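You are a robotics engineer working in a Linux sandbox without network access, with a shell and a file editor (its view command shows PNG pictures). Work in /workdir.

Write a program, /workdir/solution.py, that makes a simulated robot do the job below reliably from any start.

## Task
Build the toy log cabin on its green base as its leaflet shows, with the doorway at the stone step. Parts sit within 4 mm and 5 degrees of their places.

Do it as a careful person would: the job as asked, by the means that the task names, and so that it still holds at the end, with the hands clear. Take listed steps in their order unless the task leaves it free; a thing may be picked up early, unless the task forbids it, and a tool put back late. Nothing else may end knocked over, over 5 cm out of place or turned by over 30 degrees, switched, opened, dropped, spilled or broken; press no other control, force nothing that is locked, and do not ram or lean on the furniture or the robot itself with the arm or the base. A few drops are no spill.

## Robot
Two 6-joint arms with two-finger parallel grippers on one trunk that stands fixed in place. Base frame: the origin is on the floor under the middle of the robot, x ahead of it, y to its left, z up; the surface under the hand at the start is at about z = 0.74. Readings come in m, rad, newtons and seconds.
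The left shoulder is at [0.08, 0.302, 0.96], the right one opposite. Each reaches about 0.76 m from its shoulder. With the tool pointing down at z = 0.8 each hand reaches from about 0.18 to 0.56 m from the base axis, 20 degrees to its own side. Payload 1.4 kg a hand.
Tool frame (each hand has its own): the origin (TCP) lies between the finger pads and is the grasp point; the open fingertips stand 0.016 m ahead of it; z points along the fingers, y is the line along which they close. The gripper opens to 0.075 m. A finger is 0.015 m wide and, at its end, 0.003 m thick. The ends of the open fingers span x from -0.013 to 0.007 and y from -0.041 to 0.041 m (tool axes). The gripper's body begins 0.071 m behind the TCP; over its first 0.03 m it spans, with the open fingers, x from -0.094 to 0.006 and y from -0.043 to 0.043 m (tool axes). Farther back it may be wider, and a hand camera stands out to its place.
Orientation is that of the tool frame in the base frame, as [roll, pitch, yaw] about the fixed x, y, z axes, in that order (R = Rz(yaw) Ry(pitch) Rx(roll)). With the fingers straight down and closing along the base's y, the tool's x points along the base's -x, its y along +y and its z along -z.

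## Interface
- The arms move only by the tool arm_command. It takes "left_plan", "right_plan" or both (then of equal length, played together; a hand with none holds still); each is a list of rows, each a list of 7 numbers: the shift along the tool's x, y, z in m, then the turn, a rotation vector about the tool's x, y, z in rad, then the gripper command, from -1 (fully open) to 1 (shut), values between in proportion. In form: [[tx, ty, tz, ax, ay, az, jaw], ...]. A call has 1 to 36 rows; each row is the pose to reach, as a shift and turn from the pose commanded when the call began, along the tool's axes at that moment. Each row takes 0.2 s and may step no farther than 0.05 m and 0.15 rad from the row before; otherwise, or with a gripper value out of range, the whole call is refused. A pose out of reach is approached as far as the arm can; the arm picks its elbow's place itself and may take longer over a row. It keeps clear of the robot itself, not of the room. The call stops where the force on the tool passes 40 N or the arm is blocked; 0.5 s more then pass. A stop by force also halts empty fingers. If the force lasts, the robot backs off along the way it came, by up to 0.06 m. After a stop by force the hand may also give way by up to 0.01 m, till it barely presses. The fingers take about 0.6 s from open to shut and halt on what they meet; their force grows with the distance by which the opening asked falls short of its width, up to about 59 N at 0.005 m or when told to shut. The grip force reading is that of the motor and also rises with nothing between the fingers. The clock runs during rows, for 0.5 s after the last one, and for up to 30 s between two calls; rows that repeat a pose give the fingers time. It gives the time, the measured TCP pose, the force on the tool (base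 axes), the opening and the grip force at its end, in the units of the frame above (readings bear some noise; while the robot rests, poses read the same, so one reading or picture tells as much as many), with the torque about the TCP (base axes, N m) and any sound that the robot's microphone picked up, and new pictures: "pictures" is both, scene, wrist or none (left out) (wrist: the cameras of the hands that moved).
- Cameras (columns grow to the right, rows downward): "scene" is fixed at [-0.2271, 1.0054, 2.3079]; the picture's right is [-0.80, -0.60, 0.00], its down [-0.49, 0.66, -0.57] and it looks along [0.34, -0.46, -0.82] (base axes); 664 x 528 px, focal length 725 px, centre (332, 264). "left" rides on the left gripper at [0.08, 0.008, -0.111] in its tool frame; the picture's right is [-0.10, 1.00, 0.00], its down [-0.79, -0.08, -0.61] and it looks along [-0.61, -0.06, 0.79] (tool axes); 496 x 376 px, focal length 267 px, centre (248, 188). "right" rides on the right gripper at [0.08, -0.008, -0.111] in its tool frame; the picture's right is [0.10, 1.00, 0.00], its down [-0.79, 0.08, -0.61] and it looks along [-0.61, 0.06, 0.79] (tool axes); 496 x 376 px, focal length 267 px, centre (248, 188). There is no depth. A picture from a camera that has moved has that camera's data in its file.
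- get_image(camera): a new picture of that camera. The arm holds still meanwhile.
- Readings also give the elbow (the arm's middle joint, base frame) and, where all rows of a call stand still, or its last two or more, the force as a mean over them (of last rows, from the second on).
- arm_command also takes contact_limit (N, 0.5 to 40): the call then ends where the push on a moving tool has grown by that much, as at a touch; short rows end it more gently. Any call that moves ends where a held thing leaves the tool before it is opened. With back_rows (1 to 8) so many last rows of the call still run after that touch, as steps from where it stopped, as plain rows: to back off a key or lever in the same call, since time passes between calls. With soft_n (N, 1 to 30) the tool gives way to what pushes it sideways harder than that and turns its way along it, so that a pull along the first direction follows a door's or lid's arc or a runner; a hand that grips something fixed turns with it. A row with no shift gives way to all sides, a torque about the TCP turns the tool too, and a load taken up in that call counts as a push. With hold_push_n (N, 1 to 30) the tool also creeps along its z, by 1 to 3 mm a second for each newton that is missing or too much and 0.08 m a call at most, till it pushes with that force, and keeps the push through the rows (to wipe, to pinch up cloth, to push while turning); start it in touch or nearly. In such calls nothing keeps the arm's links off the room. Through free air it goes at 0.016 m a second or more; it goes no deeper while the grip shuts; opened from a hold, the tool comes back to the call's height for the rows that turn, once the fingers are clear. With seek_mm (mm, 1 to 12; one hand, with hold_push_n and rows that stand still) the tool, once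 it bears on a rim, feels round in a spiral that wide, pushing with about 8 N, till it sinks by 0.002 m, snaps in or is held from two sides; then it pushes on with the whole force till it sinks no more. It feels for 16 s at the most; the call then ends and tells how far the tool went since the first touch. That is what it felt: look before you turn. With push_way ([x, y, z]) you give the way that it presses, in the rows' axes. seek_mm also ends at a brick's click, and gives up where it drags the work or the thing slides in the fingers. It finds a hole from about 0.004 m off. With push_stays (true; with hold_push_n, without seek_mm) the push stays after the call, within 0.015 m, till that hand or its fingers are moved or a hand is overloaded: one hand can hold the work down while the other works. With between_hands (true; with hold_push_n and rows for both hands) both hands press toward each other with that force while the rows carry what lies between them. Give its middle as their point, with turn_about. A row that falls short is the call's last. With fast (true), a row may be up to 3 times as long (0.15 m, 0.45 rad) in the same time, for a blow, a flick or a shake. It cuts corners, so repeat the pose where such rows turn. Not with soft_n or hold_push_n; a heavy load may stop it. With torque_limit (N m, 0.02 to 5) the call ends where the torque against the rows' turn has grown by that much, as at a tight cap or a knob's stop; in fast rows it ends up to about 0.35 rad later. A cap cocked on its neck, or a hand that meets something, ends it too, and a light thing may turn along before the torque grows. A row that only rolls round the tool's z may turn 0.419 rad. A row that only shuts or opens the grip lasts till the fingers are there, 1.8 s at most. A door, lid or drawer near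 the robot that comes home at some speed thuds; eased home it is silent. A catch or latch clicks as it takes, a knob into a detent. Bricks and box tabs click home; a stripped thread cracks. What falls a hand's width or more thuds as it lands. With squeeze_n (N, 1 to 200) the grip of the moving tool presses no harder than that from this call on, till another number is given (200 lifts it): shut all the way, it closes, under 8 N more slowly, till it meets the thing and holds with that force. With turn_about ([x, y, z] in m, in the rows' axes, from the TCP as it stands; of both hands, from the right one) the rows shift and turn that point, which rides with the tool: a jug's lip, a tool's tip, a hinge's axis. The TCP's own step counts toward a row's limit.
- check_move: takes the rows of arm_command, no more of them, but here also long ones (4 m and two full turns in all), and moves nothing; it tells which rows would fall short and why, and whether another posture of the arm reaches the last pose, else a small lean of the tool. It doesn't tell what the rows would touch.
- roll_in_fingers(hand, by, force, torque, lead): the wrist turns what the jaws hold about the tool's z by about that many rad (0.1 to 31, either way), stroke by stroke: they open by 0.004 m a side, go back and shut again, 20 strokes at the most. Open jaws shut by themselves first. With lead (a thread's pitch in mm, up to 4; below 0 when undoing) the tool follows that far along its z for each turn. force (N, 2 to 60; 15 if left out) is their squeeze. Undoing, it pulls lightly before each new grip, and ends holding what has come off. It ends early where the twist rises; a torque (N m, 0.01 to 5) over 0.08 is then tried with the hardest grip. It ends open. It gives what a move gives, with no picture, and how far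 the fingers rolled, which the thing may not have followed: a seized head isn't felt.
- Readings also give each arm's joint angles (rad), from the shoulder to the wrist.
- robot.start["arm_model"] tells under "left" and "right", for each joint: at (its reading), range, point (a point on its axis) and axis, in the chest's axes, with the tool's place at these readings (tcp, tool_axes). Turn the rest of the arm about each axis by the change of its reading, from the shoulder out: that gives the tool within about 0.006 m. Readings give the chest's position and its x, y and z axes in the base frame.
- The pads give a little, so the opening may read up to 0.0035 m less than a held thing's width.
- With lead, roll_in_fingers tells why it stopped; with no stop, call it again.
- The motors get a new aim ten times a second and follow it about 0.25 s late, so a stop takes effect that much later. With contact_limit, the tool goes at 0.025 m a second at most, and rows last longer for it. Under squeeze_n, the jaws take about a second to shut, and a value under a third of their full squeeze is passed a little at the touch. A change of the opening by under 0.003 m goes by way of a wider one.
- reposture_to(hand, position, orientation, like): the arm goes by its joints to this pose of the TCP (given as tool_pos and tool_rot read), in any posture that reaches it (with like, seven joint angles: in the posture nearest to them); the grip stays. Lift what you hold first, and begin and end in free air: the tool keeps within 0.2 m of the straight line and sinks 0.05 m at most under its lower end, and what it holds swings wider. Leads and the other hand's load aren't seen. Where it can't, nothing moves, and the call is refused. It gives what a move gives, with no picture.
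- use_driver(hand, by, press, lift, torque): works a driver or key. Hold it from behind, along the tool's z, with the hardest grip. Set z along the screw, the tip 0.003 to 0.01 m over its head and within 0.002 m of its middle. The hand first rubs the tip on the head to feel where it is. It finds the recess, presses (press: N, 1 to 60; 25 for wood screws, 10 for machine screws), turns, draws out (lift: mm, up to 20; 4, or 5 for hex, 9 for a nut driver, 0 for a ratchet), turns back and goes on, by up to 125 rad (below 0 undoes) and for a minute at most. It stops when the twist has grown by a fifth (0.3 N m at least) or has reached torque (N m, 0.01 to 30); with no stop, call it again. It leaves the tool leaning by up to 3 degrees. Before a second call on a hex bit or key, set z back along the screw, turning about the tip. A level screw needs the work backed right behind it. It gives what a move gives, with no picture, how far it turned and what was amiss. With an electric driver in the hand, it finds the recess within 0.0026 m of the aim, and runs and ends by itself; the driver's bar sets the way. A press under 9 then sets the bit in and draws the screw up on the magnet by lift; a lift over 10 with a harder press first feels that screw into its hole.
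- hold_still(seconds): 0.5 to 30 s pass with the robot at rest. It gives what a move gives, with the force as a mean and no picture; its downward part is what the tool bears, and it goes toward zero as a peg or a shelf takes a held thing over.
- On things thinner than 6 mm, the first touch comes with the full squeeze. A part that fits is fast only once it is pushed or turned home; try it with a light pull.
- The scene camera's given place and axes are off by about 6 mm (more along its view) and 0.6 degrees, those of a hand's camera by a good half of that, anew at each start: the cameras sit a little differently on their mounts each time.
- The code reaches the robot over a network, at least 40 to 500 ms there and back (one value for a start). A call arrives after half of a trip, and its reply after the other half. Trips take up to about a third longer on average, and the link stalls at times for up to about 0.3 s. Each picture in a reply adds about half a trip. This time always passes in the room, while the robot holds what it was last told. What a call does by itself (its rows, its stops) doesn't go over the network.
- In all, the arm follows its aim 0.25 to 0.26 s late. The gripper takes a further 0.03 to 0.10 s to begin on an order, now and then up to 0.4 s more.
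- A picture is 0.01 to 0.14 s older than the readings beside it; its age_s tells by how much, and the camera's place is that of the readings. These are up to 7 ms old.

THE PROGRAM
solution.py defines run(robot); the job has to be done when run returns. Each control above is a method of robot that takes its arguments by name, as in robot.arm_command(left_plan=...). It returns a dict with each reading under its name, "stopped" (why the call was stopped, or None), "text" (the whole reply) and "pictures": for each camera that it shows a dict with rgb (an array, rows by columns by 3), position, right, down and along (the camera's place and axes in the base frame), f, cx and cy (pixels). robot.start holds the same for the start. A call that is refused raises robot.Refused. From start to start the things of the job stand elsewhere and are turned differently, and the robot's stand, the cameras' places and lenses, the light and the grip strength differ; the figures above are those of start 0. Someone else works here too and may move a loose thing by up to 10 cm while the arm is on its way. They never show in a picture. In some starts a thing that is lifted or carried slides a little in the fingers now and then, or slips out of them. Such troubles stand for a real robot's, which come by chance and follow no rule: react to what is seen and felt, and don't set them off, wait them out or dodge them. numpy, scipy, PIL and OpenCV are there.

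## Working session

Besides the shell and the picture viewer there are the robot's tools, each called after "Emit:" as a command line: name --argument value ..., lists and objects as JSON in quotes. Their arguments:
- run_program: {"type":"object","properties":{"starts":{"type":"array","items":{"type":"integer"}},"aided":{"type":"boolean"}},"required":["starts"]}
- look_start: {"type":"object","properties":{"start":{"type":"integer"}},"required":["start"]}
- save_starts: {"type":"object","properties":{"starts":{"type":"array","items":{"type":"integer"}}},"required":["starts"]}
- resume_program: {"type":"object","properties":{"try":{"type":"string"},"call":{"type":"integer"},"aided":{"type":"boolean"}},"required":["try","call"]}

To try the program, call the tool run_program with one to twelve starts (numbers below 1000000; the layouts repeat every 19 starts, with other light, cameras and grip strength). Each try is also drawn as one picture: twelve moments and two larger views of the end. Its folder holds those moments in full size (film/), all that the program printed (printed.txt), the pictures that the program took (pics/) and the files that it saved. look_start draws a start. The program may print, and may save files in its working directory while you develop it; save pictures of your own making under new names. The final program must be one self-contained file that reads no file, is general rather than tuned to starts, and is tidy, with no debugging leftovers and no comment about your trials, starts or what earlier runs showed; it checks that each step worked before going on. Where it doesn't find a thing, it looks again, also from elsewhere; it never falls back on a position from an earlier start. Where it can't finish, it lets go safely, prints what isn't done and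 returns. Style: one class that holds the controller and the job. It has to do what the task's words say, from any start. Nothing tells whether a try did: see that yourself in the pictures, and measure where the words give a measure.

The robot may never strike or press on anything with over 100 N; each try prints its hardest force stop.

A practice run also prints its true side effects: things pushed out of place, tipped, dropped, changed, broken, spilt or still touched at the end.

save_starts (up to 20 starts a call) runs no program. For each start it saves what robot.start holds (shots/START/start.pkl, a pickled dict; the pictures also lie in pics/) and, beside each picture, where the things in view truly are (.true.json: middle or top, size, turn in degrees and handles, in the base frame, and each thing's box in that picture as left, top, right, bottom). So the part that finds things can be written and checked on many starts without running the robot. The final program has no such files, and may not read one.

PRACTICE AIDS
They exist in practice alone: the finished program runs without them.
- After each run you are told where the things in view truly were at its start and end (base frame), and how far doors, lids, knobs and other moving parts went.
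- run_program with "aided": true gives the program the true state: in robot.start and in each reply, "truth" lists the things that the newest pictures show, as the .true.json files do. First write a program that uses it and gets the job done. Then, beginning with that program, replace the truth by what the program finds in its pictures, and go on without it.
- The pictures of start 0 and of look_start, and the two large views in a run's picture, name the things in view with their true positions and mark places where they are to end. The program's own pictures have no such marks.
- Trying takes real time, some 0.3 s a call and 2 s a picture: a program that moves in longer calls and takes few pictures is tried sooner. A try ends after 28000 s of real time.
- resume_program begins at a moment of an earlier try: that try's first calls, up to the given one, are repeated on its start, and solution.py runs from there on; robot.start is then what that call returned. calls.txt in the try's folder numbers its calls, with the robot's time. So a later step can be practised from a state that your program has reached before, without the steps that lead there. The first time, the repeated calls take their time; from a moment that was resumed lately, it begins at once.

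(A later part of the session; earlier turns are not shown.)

```bash
cd /workdir; mkdir -p v; python3 -c "
import pickle, numpy as np, cv2, json
ims=[]
for i in range(19):
    s=pickle.load(open(f'shots/{i}/start.pkl','rb'))
    p=s['pictures']['scene']
    ims.append(p['rgb'][:,:,::-1])
    print(i,p['position'],p['along'],p['f'],s['pictures']['left']['f'],s['pictures']['right']['f'],s['left_tool_pos'],s['right_tool_pos'],s['chest position'])
for k in range(0,19,4):
    g=ims[k:k+4]
    while len(g)<4:g.append(g[0]*0)
    cv2.imwrite(f'v/sc{k}.png',np.vstack([np.hstack(g[:2]),np.hstack(g[2:])]))
for i in range(19):
    T={}
    for c in ['scene','left','right']:
        for t in json.load(open(f'shots/{i}/pics/000_{c}.true.json'))['things']:
            T[(t['name'],tuple(t['centre']))]=t
    print('---',i)
    for k in sorted(T): t=T[k]; print('  ',t['name'],t['centre'],t['size'],t['yaw'],t['tilt'],{a:b for a,b in t.items() if a not in ('name','centre','size','yaw','tilt','foot_top_z','box')})
"
```

```text
0 [-0.2271  1.0054  2.3079] [ 0.3398 -0.4587 -0.8211] 725.3 267.3 267.3 [0.2926, 0.3331, 1.0084] [0.2693, -0.0201, 0.9641] [-0.0, -0.0, 0.96]
1 [-0.2553  1.044   2.1338] [ 0.3751 -0.5355 -0.7567] 725.3 267.3 267.3 [0.2691, 0.4582, 0.9576] [0.3105, -0.125, 0.9622] [-0.0001, 0.0001, 0.96]
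2 [0.0861 0.8175 1.52  ] [ 0.3478 -0.5931 -0.7261] 682.2 267.3 267.3 [0.3498, 0.1883, 0.9605] [0.2714, -0.445, 0.9581] [-0.0, 0.0001, 0.9601]
3 [-0.1767  0.887   2.2954] [ 0.3326 -0.4673 -0.8192] 725.3 267.3 267.3 [0.2967, 0.1554, 1.0207] [0.254, -0.0926, 1.0196] [0.0, -0.0, 0.96]
4 [0.0833 0.7341 1.9316] [ 0.2321 -0.5114 -0.8274] 725.3 267.3 267.3 [0.289, 0.4211, 0.9601] [0.3438, -0.1925, 0.9609] [-0.0, 0.0, 0.96]
5 [-0.3447  0.9558  2.2168] [ 0.3881 -0.4818 -0.7856] 725.3 267.3 267.3 [0.3492, 0.1857, 0.9614] [0.3071, -0.1271, 0.9612] [-0.0, 0.0002, 0.96]
6 [0.2807 0.5964 1.6483] [ 0.1795 -0.5508 -0.8151] 605.9 267.3 267.3 [0.2669, 0.4502, 0.9595] [0.3494, -0.1821, 0.9628] [0.0001, 0.0, 0.96]
7 [-0.4887  0.8244  2.1293] [ 0.5063 -0.4265 -0.7495] 725.3 267.3 267.3 [0.2435, 0.4849, 0.9597] [0.2833, -0.4372, 1.0067] [0.0001, -0.0002, 0.96]
8 [0.1326 0.5052 1.7139] [ 0.128  -0.4376 -0.89  ] 519.4 267.3 267.3 [0.3056, 0.131, 0.9613] [0.3121, -0.1127, 0.9608] [0.0001, -0.0, 0.9601]
9 [0.0609 0.2473 1.8445] [ 0.2719 -0.1331 -0.9531] 636.9 267.3 267.3 [0.2958, 0.266, 0.9598] [0.2696, -0.0155, 0.962] [0.0001, 0.0, 0.9599]
10 [-0.0163  1.2397  1.5889] [ 0.2561 -0.7667 -0.5887] 725.3 267.3 267.3 [0.2989, 0.3134, 0.9602] [0.2714, -0.0404, 0.9611] [-0.0, 0.0002, 0.9601]
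11 [-0.597   1.6394  2.1964] [ 0.4609 -0.6497 -0.6045] 725.3 267.3 267.3 [0.3733, 0.2091, 0.9611] [0.2777, -0.4359, 0.9577] [0.0, -0.0, 0.96]
12 [0.2596 0.885  1.4875] [ 0.1964 -0.7047 -0.6818] 605.3 267.3 267.3 [0.2934, 0.1605, 1.0131] [0.3089, -0.1266, 0.9621] [-0.0002, -0.0, 0.96]
13 [-0.1599  0.7096  1.9807] [ 0.3259 -0.4409 -0.8363] 725.3 267.3 267.3 [0.3004, 0.1448, 0.9615] [0.3038, -0.1358, 0.9614] [-0.0, 0.0, 0.9602]
14 [0.0436 0.867  1.413 ] [ 0.3165 -0.6671 -0.6744] 610.3 267.3 267.3 [0.3161, 0.244, 1.0062] [0.2682, -0.05, 0.9616] [0.0, -0.0, 0.9601]
15 [0.3738 0.4877 1.7629] [ 0.1011 -0.4469 -0.8889] 507.4 267.3 267.3 [0.2854, 0.4272, 0.9615] [0.2895, -0.1668, 1.027] [0.0, -0.0001, 0.9601]
16 [0.1081 0.9231 1.7885] [ 0.2313 -0.638  -0.7345] 725.3 267.3 267.3 [0.2678, 0.4621, 0.9597] [0.2985, -0.1443, 0.9619] [0.0001, -0.0002, 0.9601]
17 [0.0564 0.5206 1.7473] [ 0.2154 -0.3815 -0.8989] 527.8 267.3 267.3 [0.3718, 0.2125, 0.9614] [0.3149, -0.1029, 0.9618] [0.0002, 0.0001, 0.9601]
18 [ 0.1603 -0.2667  1.8672] [ 0.1935  0.1633 -0.9674] 589.4 267.3 267.3 [0.2844, 0.4251, 0.9916] [0.3386, -0.204, 0.9615] [-0.0001, -0.0001, 0.9601]
--- 0
   cabin base [0.345, 0.111, 0.756] [0.22, 0.19, 0.032] 86.0 0 {}
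   gable [0.333, -0.391, 0.765] [0.018, 0.152, 0.05] 68.0 0 {}
   gable [0.35, -0.294, 0.765] [0.018, 0.152, 0.05] -98.0 0 {}
   long log [0.301, 0.356, 0.75] [0.164, 0.021, 0.019] -87.0 0 {}
   long log [0.351, 0.351, 0.75] [0.164, 0.021, 0.019] -91.0 0 {}
   long log [0.403, 0.346, 0.75] [0.164, 0.021, 0.019] -95.0 0 {}
   long log [0.501, 0.353, 0.75] [0.164, 0.021, 0.019] -102.0 0 {}
   medium log [0.301, -0.239, 0.75] [0.134, 0.021, 0.019] 9.0 0 {}
   medium log [0.315, -0.046, 0.75] [0.134, 0.021, 0.019] -6.0 0 {}
   medium log [0.338, -0.115, 0.75] [0.134, 0.021, 0.019] 2.0 0 {}
   medium log [0.358, -0.158, 0.75] [0.134, 0.021, 0.019] -1.0 0 {}
   roof panel [0.57, -0.181, 0.749] [0.164, 0.067, 0.019] -129.0 0 {}
   short log [0.283, 0.512, 0.75] [0.054, 0.021, 0.019] -173.0 0 {}
   short log [0.348, 0.514, 0.75] [0.054, 0.021, 0.019] -112.0 0 {}
   short log [0.406, 0.544, 0.75] [0.054, 0.021, 0.019] -103.0 0 {}
   short log [0.488, 0.508, 0.75] [0.054, 0.021, 0.019] -114.0 0 {}
--- 1
   cabin base [0.422, -0.024, 0.756] [0.22, 0.19, 0.032] 161.0 0 {}
   gable [0.382, -0.517, 0.765] [0.018, 0.152, 0.05] 32.0 0 {}
   gable [0.524, -0.495, 0.765] [0.018, 0.152, 0.05] -105.0 0 {}
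   long log [0.325, 0.287, 0.75] [0.164, 0.021, 0.019] -108.0 0 {}
   long log [0.396, 0.2, 0.75] [0.164, 0.021, 0.019] -92.0 0 {}
   long log [0.452, 0.2, 0.75] [0.164, 0.021, 0.019] -89.0 0 {}
   long log [0.543, 0.215, 0.75] [0.164, 0.021, 0.019] -83.0 0 {}
   medium log [0.372, -0.264, 0.75] [0.134, 0.021, 0.019] 5.0 0 {}
   medium log [0.379, -0.196, 0.75] [0.134, 0.021, 0.019] -12.0 0 {}
   medium log [0.396, -0.314, 0.75] [0.134, 0.021, 0.019] 2.0 0 {}
   medium log [0.432, -0.363, 0.75] [0.134, 0.021, 0.019] -5.0 0 {}
   roof panel [0.562, -0.256, 0.749] [0.164, 0.067, 0.019] -91.0 0 {}
   short log [0.337, 0.472, 0.75] [0.054, 0.021, 0.019] -150.0 0 {}
   short log [0.419, 0.469, 0.75] [0.054, 0.021, 0.019] -144.0 0 {}
   short log [0.531, 0.359, 0.75] [0.054, 0.021, 0.019] -179.0 0 {}
   short log [0.586, 0.47, 0.75] [0.054, 0.021, 0.019] -140.0 0 {}
--- 2
   cabin base [0.465, 0.015, 0.756] [0.22, 0.19, 0.032] -90.0 0 {}
   gable [0.465, -0.372, 0.765] [0.018, 0.152, 0.05] -82.0 0 {}
   gable [0.612, -0.434, 0.765] [0.018, 0.152, 0.05] -96.0 0 {}
   long log [0.335, 0.243, 0.75] [0.164, 0.021, 0.019] 86.0 0 {}
   long log [0.398, 0.248, 0.75] [0.164, 0.021, 0.019] -87.0 0 {}
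   long log [0.456, 0.239, 0.75] [0.164, 0.021, 0.019] -86.0 0 {}
   long log [0.546, 0.278, 0.75] [0.164, 0.021, 0.019] -89.0 0 {}
   medium log [0.366, -0.261, 0.75] [0.134, 0.021, 0.019] 5.0 0 {}
   medium log [0.37, -0.213, 0.75] [0.134, 0.021, 0.019] 3.0 0 {}
   medium log [0.383, -0.312, 0.75] [0.134, 0.021, 0.019] -1.0 0 {}
   medium log [0.386, -0.145, 0.75] [0.134, 0.021, 0.019] 10.0 0 {}
   roof panel [0.521, -0.206, 0.749] [0.164, 0.067, 0.019] -103.0 0 {}
   short log [0.341, 0.412, 0.75] [0.054, 0.021, 0.019] 56.0 0 {}
   short log [0.399, 0.526, 0.75] [0.054, 0.021, 0.019] 36.0 0 {}
   short log [0.431, 0.385, 0.75] [0.054, 0.021, 0.019] 27.0 0 {}
   short log [0.643, 0.354, 0.75] [0.054, 0.021, 0.019] -170.0 0 {}
--- 3
   cabin base [0.447, -0.019, 0.756] [0.22, 0.19, 0.032] -97.0 0 {}
   gable [0.354, -0.55, 0.765] [0.018, 0.152, 0.05] 26.0 0 {}
   gable [0.371, -0.432, 0.765] [0.018, 0.152, 0.05] -78.0 0 {}
   long log [0.342, 0.229, 0.75] [0.164, 0.021, 0.019] -89.0 0 {}
   long log [0.395, 0.216, 0.75] [0.164, 0.021, 0.019] -98.0 0 {}
   long log [0.451, 0.241, 0.75] [0.164, 0.021, 0.019] -83.0 0 {}
   long log [0.566, 0.257, 0.75] [0.164, 0.021, 0.019] -26.0 0 {}
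   medium log [0.365, -0.256, 0.75] [0.134, 0.021, 0.019] 4.0 0 {}
   medium log [0.385, -0.367, 0.75] [0.134, 0.021, 0.019] 10.0 0 {}
   medium log [0.401, -0.197, 0.75] [0.134, 0.021, 0.019] 6.0 0 {}
   medium log [0.415, -0.31, 0.75] [0.134, 0.021, 0.019] 8.0 0 {}
   roof panel [0.63, -0.432, 0.749] [0.164, 0.067, 0.019] -71.0 0 {}
   short log [0.315, 0.369, 0.75] [0.054, 0.021, 0.019] -63.0 0 {}
   short log [0.384, 0.445, 0.75] [0.054, 0.021, 0.019] 72.0 0 {}
   short log [0.579, 0.448, 0.75] [0.054, 0.021, 0.019] 108.0 0 {}
   short log [0.603, 0.345, 0.75] [0.054, 0.021, 0.019] 134.0 0 {}
--- 4
   cabin base [0.473, -0.102, 0.756] [0.22, 0.19, 0.032] -83.0 0 {}
   gable [0.376, -0.47, 0.765] [0.018, 0.152, 0.05] 83.0 0 {}
   gable [0.447, -0.575, 0.765] [0.018, 0.152, 0.05] -109.0 0 {}
   long log [0.327, 0.195, 0.75] [0.164, 0.021, 0.019] -92.0 0 {}
   long log [0.4, 0.129, 0.75] [0.164, 0.021, 0.019] -80.0 0 {}
   long log [0.469, 0.121, 0.75] [0.164, 0.021, 0.019] -96.0 0 {}
   long log [0.558, 0.167, 0.75] [0.164, 0.021, 0.019] 89.0 0 {}
   medium log [0.388, -0.41, 0.75] [0.134, 0.021, 0.019] -3.0 0 {}
   medium log [0.39, -0.251, 0.75] [0.134, 0.021, 0.019] 3.0 0 {}
   medium log [0.396, -0.364, 0.75] [0.134, 0.021, 0.019] -4.0 0 {}
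   medium log [0.402, -0.315, 0.75] [0.134, 0.021, 0.019] -2.0 0 {}
   roof panel [0.535, -0.325, 0.749] [0.164, 0.067, 0.019] -87.0 0 {}
   roof panel [0.699, -0.385, 0.749] [0.164, 0.067, 0.019] 11.0 0 {}
   short log [0.408, 0.301, 0.75] [0.054, 0.021, 0.019] -138.0 0 {}
   short log [0.416, 0.414, 0.75] [0.054, 0.021, 0.019] 112.0 0 {}
   short log [0.642, 0.341, 0.75] [0.054, 0.021, 0.019] 100.0 0 {}
--- 5
   cabin base [0.399, 0.023, 0.756] [0.22, 0.19, 0.032] -84.0 0 {}
   gable [0.308, -0.479, 0.765] [0.018, 0.152, 0.05] -33.0 0 {}
   gable [0.388, -0.359, 0.765] [0.018, 0.152, 0.05] 89.0 0 {}
   long log [0.29, 0.27, 0.75] [0.164, 0.021, 0.019] -81.0 0 {}
   long log [0.345, 0.273, 0.75] [0.164, 0.021, 0.019] -93.0 0 {}
   long log [0.421, 0.241, 0.75] [0.164, 0.021, 0.019] -80.0 0 {}
   long log [0.504, 0.276, 0.75] [0.164, 0.021, 0.019] -92.0 0 {}
   medium log [0.321, -0.14, 0.75] [0.134, 0.021, 0.019] 8.0 0 {}
   medium log [0.322, -0.316, 0.75] [0.134, 0.021, 0.019] -3.0 0 {}
   medium log [0.332, -0.214, 0.75] [0.134, 0.021, 0.019] 0.0 0 {}
   medium log [0.334, -0.264, 0.75] [0.134, 0.021, 0.019] 4.0 0 {}
   roof panel [0.465, -0.224, 0.749] [0.164, 0.067, 0.019] -84.0 0 {}
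   short log [0.3, 0.503, 0.75] [0.054, 0.021, 0.019] -159.0 0 {}
   short log [0.341, 0.442, 0.75] [0.054, 0.021, 0.019] -34.0 0 {}
   short log [0.422, 0.373, 0.75] [0.054, 0.021, 0.019] -147.0 0 {}
   short log [0.526, 0.42, 0.75] [0.054, 0.021, 0.019] -63.0 0 {}
--- 6
   cabin base [0.514, -0.03, 0.756] [0.22, 0.19, 0.032] 106.0 0 {}
   gable [0.459, -0.55, 0.765] [0.018, 0.152, 0.05] -58.0 0 {}
   gable [0.531, -0.465, 0.765] [0.018, 0.152, 0.05] -86.0 0 {}
   long log [0.335, 0.068, 0.75] [0.164, 0.021, 0.019] -93.0 0 {}
   long log [0.416, 0.202, 0.75] [0.164, 0.021, 0.019] 95.0 0 {}
   long log [0.483, 0.199, 0.75] [0.164, 0.021, 0.019] -87.0 0 {}
   long log [0.567, 0.238, 0.75] [0.164, 0.021, 0.019] -100.0 0 {}
   medium log [0.402, -0.296, 0.75] [0.134, 0.021, 0.019] 1.0 0 {}
   medium log [0.426, -0.378, 0.75] [0.134, 0.021, 0.019] 10.0 0 {}
   medium log [0.433, -0.258, 0.75] [0.134, 0.021, 0.019] 0.0 0 {}
   medium log [0.439, -0.196, 0.75] [0.134, 0.021, 0.019] -3.0 0 {}
   roof panel [0.562, -0.292, 0.749] [0.164, 0.067, 0.019] -93.0 0 {}
   short log [0.362, 0.293, 0.75] [0.054, 0.021, 0.019] -71.0 0 {}
   short log [0.398, 0.397, 0.75] [0.054, 0.021, 0.019] 64.0 0 {}
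   short log [0.463, 0.392, 0.75] [0.054, 0.021, 0.019] -61.0 0 {}
   short log [0.624, 0.402, 0.75] [0.054, 0.021, 0.019] -79.0 0 {}
--- 7
   cabin base [0.413, 0.0, 0.756] [0.22, 0.19, 0.032] 90.0 0 {}
   gable [0.453, -0.383, 0.765] [0.018, 0.152, 0.05] 92.0 0 {}
   gable [0.621, -0.34, 0.765] [0.018, 0.152, 0.05] -91.0 0 {}
   long log [0.345, 0.276, 0.75] [0.164, 0.021, 0.019] 92.0 0 {}
   long log [0.403, 0.222, 0.75] [0.164, 0.021, 0.019] -84.0 0 {}
   long log [0.451, 0.282, 0.75] [0.164, 0.021, 0.019] -87.0 0 {}
   long log [0.557, 0.241, 0.75] [0.164, 0.021, 0.019] -82.0 0 {}
   medium log [0.374, -0.26, 0.75] [0.134, 0.021, 0.019] -177.0 0 {}
   medium log [0.382, -0.214, 0.75] [0.134, 0.021, 0.019] 3.0 0 {}
   medium log [0.413, -0.319, 0.75] [0.134, 0.021, 0.019] 9.0 0 {}
   medium log [0.436, -0.165, 0.75] [0.134, 0.021, 0.019] 0.0 0 {}
   roof panel [0.57, -0.224, 0.749] [0.164, 0.067, 0.019] 81.0 0 {}
   short log [0.352, 0.501, 0.75] [0.054, 0.021, 0.019] 136.0 0 {}
   short log [0.393, 0.419, 0.75] [0.054, 0.021, 0.019] -115.0 0 {}
   short log [0.564, 0.395, 0.75] [0.054, 0.021, 0.019] 161.0 0 {}
   short log [0.578, 0.501, 0.75] [0.054, 0.021, 0.019] -139.0 0 {}
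--- 8
   cabin base [0.282, -0.017, 0.756] [0.22, 0.19, 0.032] -95.0 0 {}
   gable [0.299, -0.531, 0.765] [0.018, 0.152, 0.05] -86.0 0 {}
   gable [0.392, -0.422, 0.765] [0.018, 0.152, 0.05] 38.0 0 {}
   long log [0.18, 0.199, 0.75] [0.164, 0.021, 0.019] -77.0 0 {}
   long log [0.242, 0.201, 0.75] [0.164, 0.021, 0.019] -94.0 0 {}
   long log [0.315, 0.203, 0.75] [0.164, 0.021, 0.019] -92.0 0 {}
   long log [0.425, 0.211, 0.75] [0.164, 0.021, 0.019] -103.0 0 {}
   medium log [0.208, -0.251, 0.75] [0.134, 0.021, 0.019] -17.0 0 {}
   medium log [0.211, -0.18, 0.75] [0.134, 0.021, 0.019] 0.0 0 {}
   medium log [0.232, -0.393, 0.75] [0.134, 0.021, 0.019] -3.0 0 {}
   medium log [0.258, -0.319, 0.75] [0.134, 0.021, 0.019] 3.0 0 {}
   roof panel [0.467, -0.208, 0.749] [0.164, 0.067, 0.019] 2.0 0 {}
   short log [0.185, 0.395, 0.75] [0.054, 0.021, 0.019] -69.0 0 {}
   short log [0.243, 0.324, 0.75] [0.054, 0.021, 0.019] 27.0 0 {}
   short log [0.264, 0.424, 0.75] [0.054, 0.021, 0.019] -95.0 0 {}
   short log [0.329, 0.334, 0.75] [0.054, 0.021, 0.019] 9.0 0 {}
--- 9
   cabin base [0.365, 0.115, 0.756] [0.22, 0.19, 0.032] -90.0 0 {}
   gable [0.262, -0.375, 0.765] [0.018, 0.152, 0.05] -67.0 0 {}
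   gable [0.274, -0.262, 0.765] [0.018, 0.152, 0.05] -83.0 0 {}
   long log [0.231, 0.28, 0.75] [0.164, 0.021, 0.019] -95.0 0 {}
   long log [0.292, 0.331, 0.75] [0.164, 0.021, 0.019] -91.0 0 {}
   long log [0.343, 0.348, 0.75] [0.164, 0.021, 0.019] -82.0 0 {}
   long log [0.424, 0.33, 0.75] [0.164, 0.021, 0.019] 105.0 0 {}
   medium log [0.25, -0.156, 0.75] [0.134, 0.021, 0.019] 3.0 0 {}
   medium log [0.257, -0.1, 0.75] [0.134, 0.021, 0.019] 4.0 0 {}
   medium log [0.258, -0.033, 0.75] [0.134, 0.021, 0.019] -4.0 0 {}
   medium log [0.277, -0.198, 0.75] [0.134, 0.021, 0.019] 0.0 0 {}
   roof panel [0.42, -0.146, 0.749] [0.164, 0.067, 0.019] 93.0 0 {}
   short log [0.232, 0.533, 0.75] [0.054, 0.021, 0.019] 112.0 0 {}
   short log [0.299, 0.477, 0.75] [0.054, 0.021, 0.019] 170.0 0 {}
   short log [0.394, 0.533, 0.75] [0.054, 0.021, 0.019] 78.0 0 {}
   short log [0.478, 0.487, 0.75] [0.054, 0.021, 0.019] 89.0 0 {}
--- 10
   cabin base [0.353, 0.113, 0.756] [0.22, 0.19, 0.032] -91.0 0 {}
   gable [0.266, -0.264, 0.765] [0.018, 0.152, 0.05] -103.0 0 {}
   gable [0.502, -0.317, 0.765] [0.018, 0.152, 0.05] -68.0 0 {}
   long log [0.229, 0.323, 0.75] [0.164, 0.021, 0.019] -80.0 0 {}
   long log [0.3, 0.372, 0.75] [0.164, 0.021, 0.019] -91.0 0 {}
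   long log [0.34, 0.336, 0.75] [0.164, 0.021, 0.019] -91.0 0 {}
   long log [0.4, 0.355, 0.75] [0.164, 0.021, 0.019] -86.0 0 {}
   medium log [0.283, -0.212, 0.75] [0.134, 0.021, 0.019] -1.0 0 {}
   medium log [0.289, -0.113, 0.75] [0.134, 0.021, 0.019] -2.0 0 {}
   medium log [0.296, -0.169, 0.75] [0.134, 0.021, 0.019] 4.0 0 {}
   medium log [0.302, -0.042, 0.75] [0.134, 0.021, 0.019] 9.0 0 {}
   roof panel [0.447, -0.106, 0.749] [0.164, 0.067, 0.019] -94.0 0 {}
   short log [0.214, 0.55, 0.75] [0.054, 0.021, 0.019] -84.0 0 {}
   short log [0.321, 0.59, 0.75] [0.054, 0.021, 0.019] 157.0 0 {}
   short log [0.358, 0.501, 0.75] [0.054, 0.021, 0.019] -91.0 0 {}
   short log [0.471, 0.587, 0.75] [0.054, 0.021, 0.019] -155.0 0 {}
--- 11
   cabin base [0.49, 0.066, 0.756] [0.22, 0.19, 0.032] -71.0 0 {}
   gable [0.348, -0.342, 0.765] [0.018, 0.152, 0.05] 112.0 0 {}
   gable [0.642, -0.405, 0.765] [0.018, 0.152, 0.05] -99.0 0 {}
   long log [0.302, 0.218, 0.75] [0.164, 0.021, 0.019] -93.0 0 {}
   long log [0.359, 0.324, 0.75] [0.164, 0.021, 0.019] -90.0 0 {}
   long log [0.434, 0.321, 0.75] [0.164, 0.021, 0.019] -78.0 0 {}
   long log [0.507, 0.298, 0.75] [0.164, 0.021, 0.019] 81.0 0 {}
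   medium log [0.377, -0.213, 0.75] [0.134, 0.021, 0.019] 1.0 0 {}
   medium log [0.38, -0.275, 0.75] [0.134, 0.021, 0.019] -5.0 0 {}
   medium log [0.381, -0.165, 0.75] [0.134, 0.021, 0.019] 2.0 0 {}
   medium log [0.423, -0.103, 0.75] [0.134, 0.021, 0.019] -3.0 0 {}
   roof panel [0.513, -0.22, 0.749] [0.164, 0.067, 0.019] -98.0 0 {}
   short log [0.334, 0.489, 0.75] [0.054, 0.021, 0.019] 128.0 0 {}
   short log [0.424, 0.531, 0.75] [0.054, 0.021, 0.019] -158.0 0 {}
   short log [0.458, 0.463, 0.75] [0.054, 0.021, 0.019] 95.0 0 {}
   short log [0.519, 0.454, 0.75] [0.054, 0.021, 0.019] 138.0 0 {}
--- 12
   cabin base [0.434, 0.026, 0.756] [0.22, 0.19, 0.032] 84.0 0 {}
   gable [0.414, -0.365, 0.765] [0.018, 0.152, 0.05] -95.0 0 {}
   gable [0.425, -0.496, 0.765] [0.018, 0.152, 0.05] 127.0 0 {}
   long log [0.311, 0.298, 0.75] [0.164, 0.021, 0.019] 93.0 0 {}
   long log [0.412, 0.246, 0.75] [0.164, 0.021, 0.019] -89.0 0 {}
   long log [0.455, 0.266, 0.75] [0.164, 0.021, 0.019] -89.0 0 {}
   long log [0.626, 0.22, 0.75] [0.164, 0.021, 0.019] -80.0 0 {}
   medium log [0.364, -0.141, 0.75] [0.134, 0.021, 0.019] 11.0 0 {}
   medium log [0.38, -0.31, 0.75] [0.134, 0.021, 0.019] -3.0 0 {}
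   medium log [0.405, -0.259, 0.75] [0.134, 0.021, 0.019] 3.0 0 {}
   medium log [0.437, -0.209, 0.75] [0.134, 0.021, 0.019] -8.0 0 {}
   roof panel [0.617, -0.082, 0.749] [0.164, 0.067, 0.019] -69.0 0 {}
   short log [0.328, 0.475, 0.75] [0.054, 0.021, 0.019] -141.0 0 {}
   short log [0.371, 0.402, 0.75] [0.054, 0.021, 0.019] -174.0 0 {}
   short log [0.444, 0.394, 0.75] [0.054, 0.021, 0.019] -32.0 0 {}
   short log [0.598, 0.378, 0.75] [0.054, 0.021, 0.019] -105.0 0 {}
--- 13
   cabin base [0.392, 0.005, 0.756] [0.22, 0.19, 0.032] -97.0 0 {}
   gable [0.33, -0.359, 0.765] [0.018, 0.152, 0.05] -97.0 0 {}
   gable [0.355, -0.47, 0.765] [0.018, 0.152, 0.05] 161.0 0 {}
   long log [0.216, 0.188, 0.75] [0.164, 0.021, 0.019] -98.0 0 {}
   long log [0.297, 0.231, 0.75] [0.164, 0.021, 0.019] -102.0 0 {}
   long log [0.369, 0.233, 0.75] [0.164, 0.021, 0.019] -89.0 0 {}
   long log [0.449, 0.289, 0.75] [0.164, 0.021, 0.019] -101.0 0 {}
   medium log [0.276, -0.202, 0.75] [0.134, 0.021, 0.019] 2.0 0 {}
   medium log [0.281, -0.302, 0.75] [0.134, 0.021, 0.019] 7.0 0 {}
   medium log [0.282, -0.248, 0.75] [0.134, 0.021, 0.019] 3.0 0 {}
   medium log [0.282, -0.152, 0.75] [0.134, 0.021, 0.019] -1.0 0 {}
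   roof panel [0.426, -0.227, 0.749] [0.164, 0.067, 0.019] -85.0 0 {}
   short log [0.266, 0.412, 0.75] [0.054, 0.021, 0.019] -164.0 0 {}
   short log [0.318, 0.52, 0.75] [0.054, 0.021, 0.019] -110.0 0 {}
   short log [0.356, 0.366, 0.75] [0.054, 0.021, 0.019] 170.0 0 {}
   short log [0.506, 0.454, 0.75] [0.054, 0.021, 0.019] 13.0 0 {}
--- 14
   cabin base [0.41, 0.111, 0.756] [0.22, 0.19, 0.032] 17.0 0 {}
   gable [0.337, -0.366, 0.765] [0.018, 0.152, 0.05] 170.0 0 {}
   gable [0.597, -0.347, 0.765] [0.018, 0.152, 0.05] -70.0 0 {}
   long log [0.277, 0.346, 0.75] [0.164, 0.021, 0.019] 74.0 0 {}
   long log [0.349, 0.39, 0.75] [0.164, 0.021, 0.019] -81.0 0 {}
   long log [0.402, 0.35, 0.75] [0.164, 0.021, 0.019] -89.0 0 {}
   long log [0.486, 0.427, 0.75] [0.164, 0.021, 0.019] 76.0 0 {}
   medium log [0.305, -0.237, 0.75] [0.134, 0.021, 0.019] 21.0 0 {}
   medium log [0.31, -0.06, 0.75] [0.134, 0.021, 0.019] -1.0 0 {}
   medium log [0.339, -0.109, 0.75] [0.134, 0.021, 0.019] -3.0 0 {}
   medium log [0.352, -0.161, 0.75] [0.134, 0.021, 0.019] 5.0 0 {}
   roof panel [0.471, -0.161, 0.749] [0.164, 0.067, 0.019] -91.0 0 {}
   short log [0.275, 0.544, 0.75] [0.054, 0.021, 0.019] -58.0 0 {}
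   short log [0.339, 0.543, 0.75] [0.054, 0.021, 0.019] -75.0 0 {}
   short log [0.454, 0.588, 0.75] [0.054, 0.021, 0.019] 164.0 0 {}
   short log [0.619, 0.497, 0.75] [0.054, 0.021, 0.019] -64.0 0 {}
--- 15
   cabin base [0.462, -0.08, 0.756] [0.22, 0.19, 0.032] -2.0 0 {}
   gable [0.491, -0.459, 0.765] [0.018, 0.152, 0.05] -99.0 0 {}
   gable [0.572, -0.584, 0.765] [0.018, 0.152, 0.05] 50.0 0 {}
   long log [0.353, 0.23, 0.75] [0.164, 0.021, 0.019] 84.0 0 {}
   long log [0.454, 0.124, 0.75] [0.164, 0.021, 0.019] -96.0 0 {}
   long log [0.505, 0.177, 0.75] [0.164, 0.021, 0.019] -93.0 0 {}
   long log [0.624, 0.149, 0.75] [0.164, 0.021, 0.019] -84.0 0 {}
   medium log [0.408, -0.244, 0.75] [0.134, 0.021, 0.019] 11.0 0 {}
   medium log [0.424, -0.295, 0.75] [0.134, 0.021, 0.019] -1.0 0 {}
   medium log [0.428, -0.37, 0.75] [0.134, 0.021, 0.019] 1.0 0 {}
   medium log [0.433, -0.412, 0.75] [0.134, 0.021, 0.019] -1.0 0 {}
   roof panel [0.567, -0.315, 0.749] [0.164, 0.067, 0.019] -88.0 0 {}
   short log [0.362, 0.367, 0.75] [0.054, 0.021, 0.019] -45.0 0 {}
   short log [0.407, 0.278, 0.75] [0.054, 0.021, 0.019] -86.0 0 {}
   short log [0.494, 0.313, 0.75] [0.054, 0.021, 0.019] -112.0 0 {}
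   short log [0.559, 0.223, 0.75] [0.054, 0.021, 0.019] 70.0 0 {}
--- 16
   cabin base [0.504, -0.015, 0.756] [0.22, 0.19, 0.032] -4.0 0 {}
   gable [0.369, -0.433, 0.765] [0.018, 0.152, 0.05] -92.0 0 {}
   gable [0.511, -0.561, 0.765] [0.018, 0.152, 0.05] -118.0 0 {}
   long log [0.329, 0.16, 0.75] [0.164, 0.021, 0.019] -81.0 0 {}
   long log [0.382, 0.262, 0.75] [0.164, 0.021, 0.019] 91.0 0 {}
   long log [0.447, 0.212, 0.75] [0.164, 0.021, 0.019] -84.0 0 {}
   long log [0.5, 0.246, 0.75] [0.164, 0.021, 0.019] -83.0 0 {}
   medium log [0.371, -0.351, 0.75] [0.134, 0.021, 0.019] 10.0 0 {}
   medium log [0.394, -0.222, 0.75] [0.134, 0.021, 0.019] -4.0 0 {}
   medium log [0.408, -0.177, 0.75] [0.134, 0.021, 0.019] 3.0 0 {}
   medium log [0.414, -0.289, 0.75] [0.134, 0.021, 0.019] -13.0 0 {}
   roof panel [0.537, -0.257, 0.749] [0.164, 0.067, 0.019] -92.0 0 {}
   short log [0.312, 0.393, 0.75] [0.054, 0.021, 0.019] -143.0 0 {}
   short log [0.317, 0.291, 0.75] [0.054, 0.021, 0.019] -29.0 0 {}
   short log [0.507, 0.375, 0.75] [0.054, 0.021, 0.019] 173.0 0 {}
   short log [0.592, 0.415, 0.75] [0.054, 0.021, 0.019] -178.0 0 {}
--- 17
   cabin base [0.323, 0.012, 0.756] [0.22, 0.19, 0.032] -73.0 0 {}
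   gable [0.255, -0.455, 0.765] [0.018, 0.152, 0.05] -172.0 0 {}
   gable [0.343, -0.438, 0.765] [0.018, 0.152, 0.05] -25.0 0 {}
   long log [0.225, 0.248, 0.75] [0.164, 0.021, 0.019] -98.0 0 {}
   long log [0.292, 0.26, 0.75] [0.164, 0.021, 0.019] -94.0 0 {}
   long log [0.35, 0.279, 0.75] [0.164, 0.021, 0.019] -80.0 0 {}
   long log [0.419, 0.263, 0.75] [0.164, 0.021, 0.019] -90.0 0 {}
   medium log [0.266, -0.266, 0.75] [0.134, 0.021, 0.019] -2.0 0 {}
   medium log [0.283, -0.15, 0.75] [0.134, 0.021, 0.019] 1.0 0 {}
   medium log [0.294, -0.322, 0.75] [0.134, 0.021, 0.019] -8.0 0 {}
   medium log [0.302, -0.22, 0.75] [0.134, 0.021, 0.019] 0.0 0 {}
   roof panel [0.426, -0.245, 0.749] [0.164, 0.067, 0.019] -85.0 0 {}
   short log [0.241, 0.411, 0.75] [0.054, 0.021, 0.019] 141.0 0 {}
   short log [0.245, 0.504, 0.75] [0.054, 0.021, 0.019] 35.0 0 {}
   short log [0.361, 0.422, 0.75] [0.054, 0.021, 0.019] 120.0 0 {}
   short log [0.565, 0.281, 0.75] [0.054, 0.021, 0.019] 53.0 0 {}
--- 18
   cabin base [0.397, -0.071, 0.756] [0.22, 0.19, 0.032] 175.0 0 {}
   gable [0.333, -0.516, 0.765] [0.018, 0.152, 0.05] -81.0 0 {}
   gable [0.454, -0.551, 0.765] [0.018, 0.152, 0.05] 178.0 0 {}
   long log [0.286, 0.142, 0.75] [0.164, 0.021, 0.019] -97.0 0 {}
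   long log [0.346, 0.15, 0.75] [0.164, 0.021, 0.019] -92.0 0 {}
   long log [0.403, 0.165, 0.75] [0.164, 0.021, 0.019] -93.0 0 {}
   long log [0.469, 0.136, 0.75] [0.164, 0.021, 0.019] -102.0 0 {}
   medium log [0.315, -0.294, 0.75] [0.134, 0.021, 0.019] 0.0 0 {}
   medium log [0.326, -0.231, 0.75] [0.134, 0.021, 0.019] -8.0 0 {}
   medium log [0.333, -0.342, 0.75] [0.134, 0.021, 0.019] 9.0 0 {}
   medium log [0.354, -0.443, 0.75] [0.134, 0.021, 0.019] -6.0 0 {}
   roof panel [0.49, -0.356, 0.749] [0.164, 0.067, 0.019] -84.0 0 {}
   short log [0.244, 0.322, 0.75] [0.054, 0.021, 0.019] -9.0 0 {}
   short log [0.33, 0.332, 0.75] [0.054, 0.021, 0.019] 104.0 0 {}
   short log [0.513, 0.306, 0.75] [0.054, 0.021, 0.019] 136.0 0 {}
   short log [0.593, 0.229, 0.75] [0.054, 0.021, 0.019] -60.0 0 {}
```

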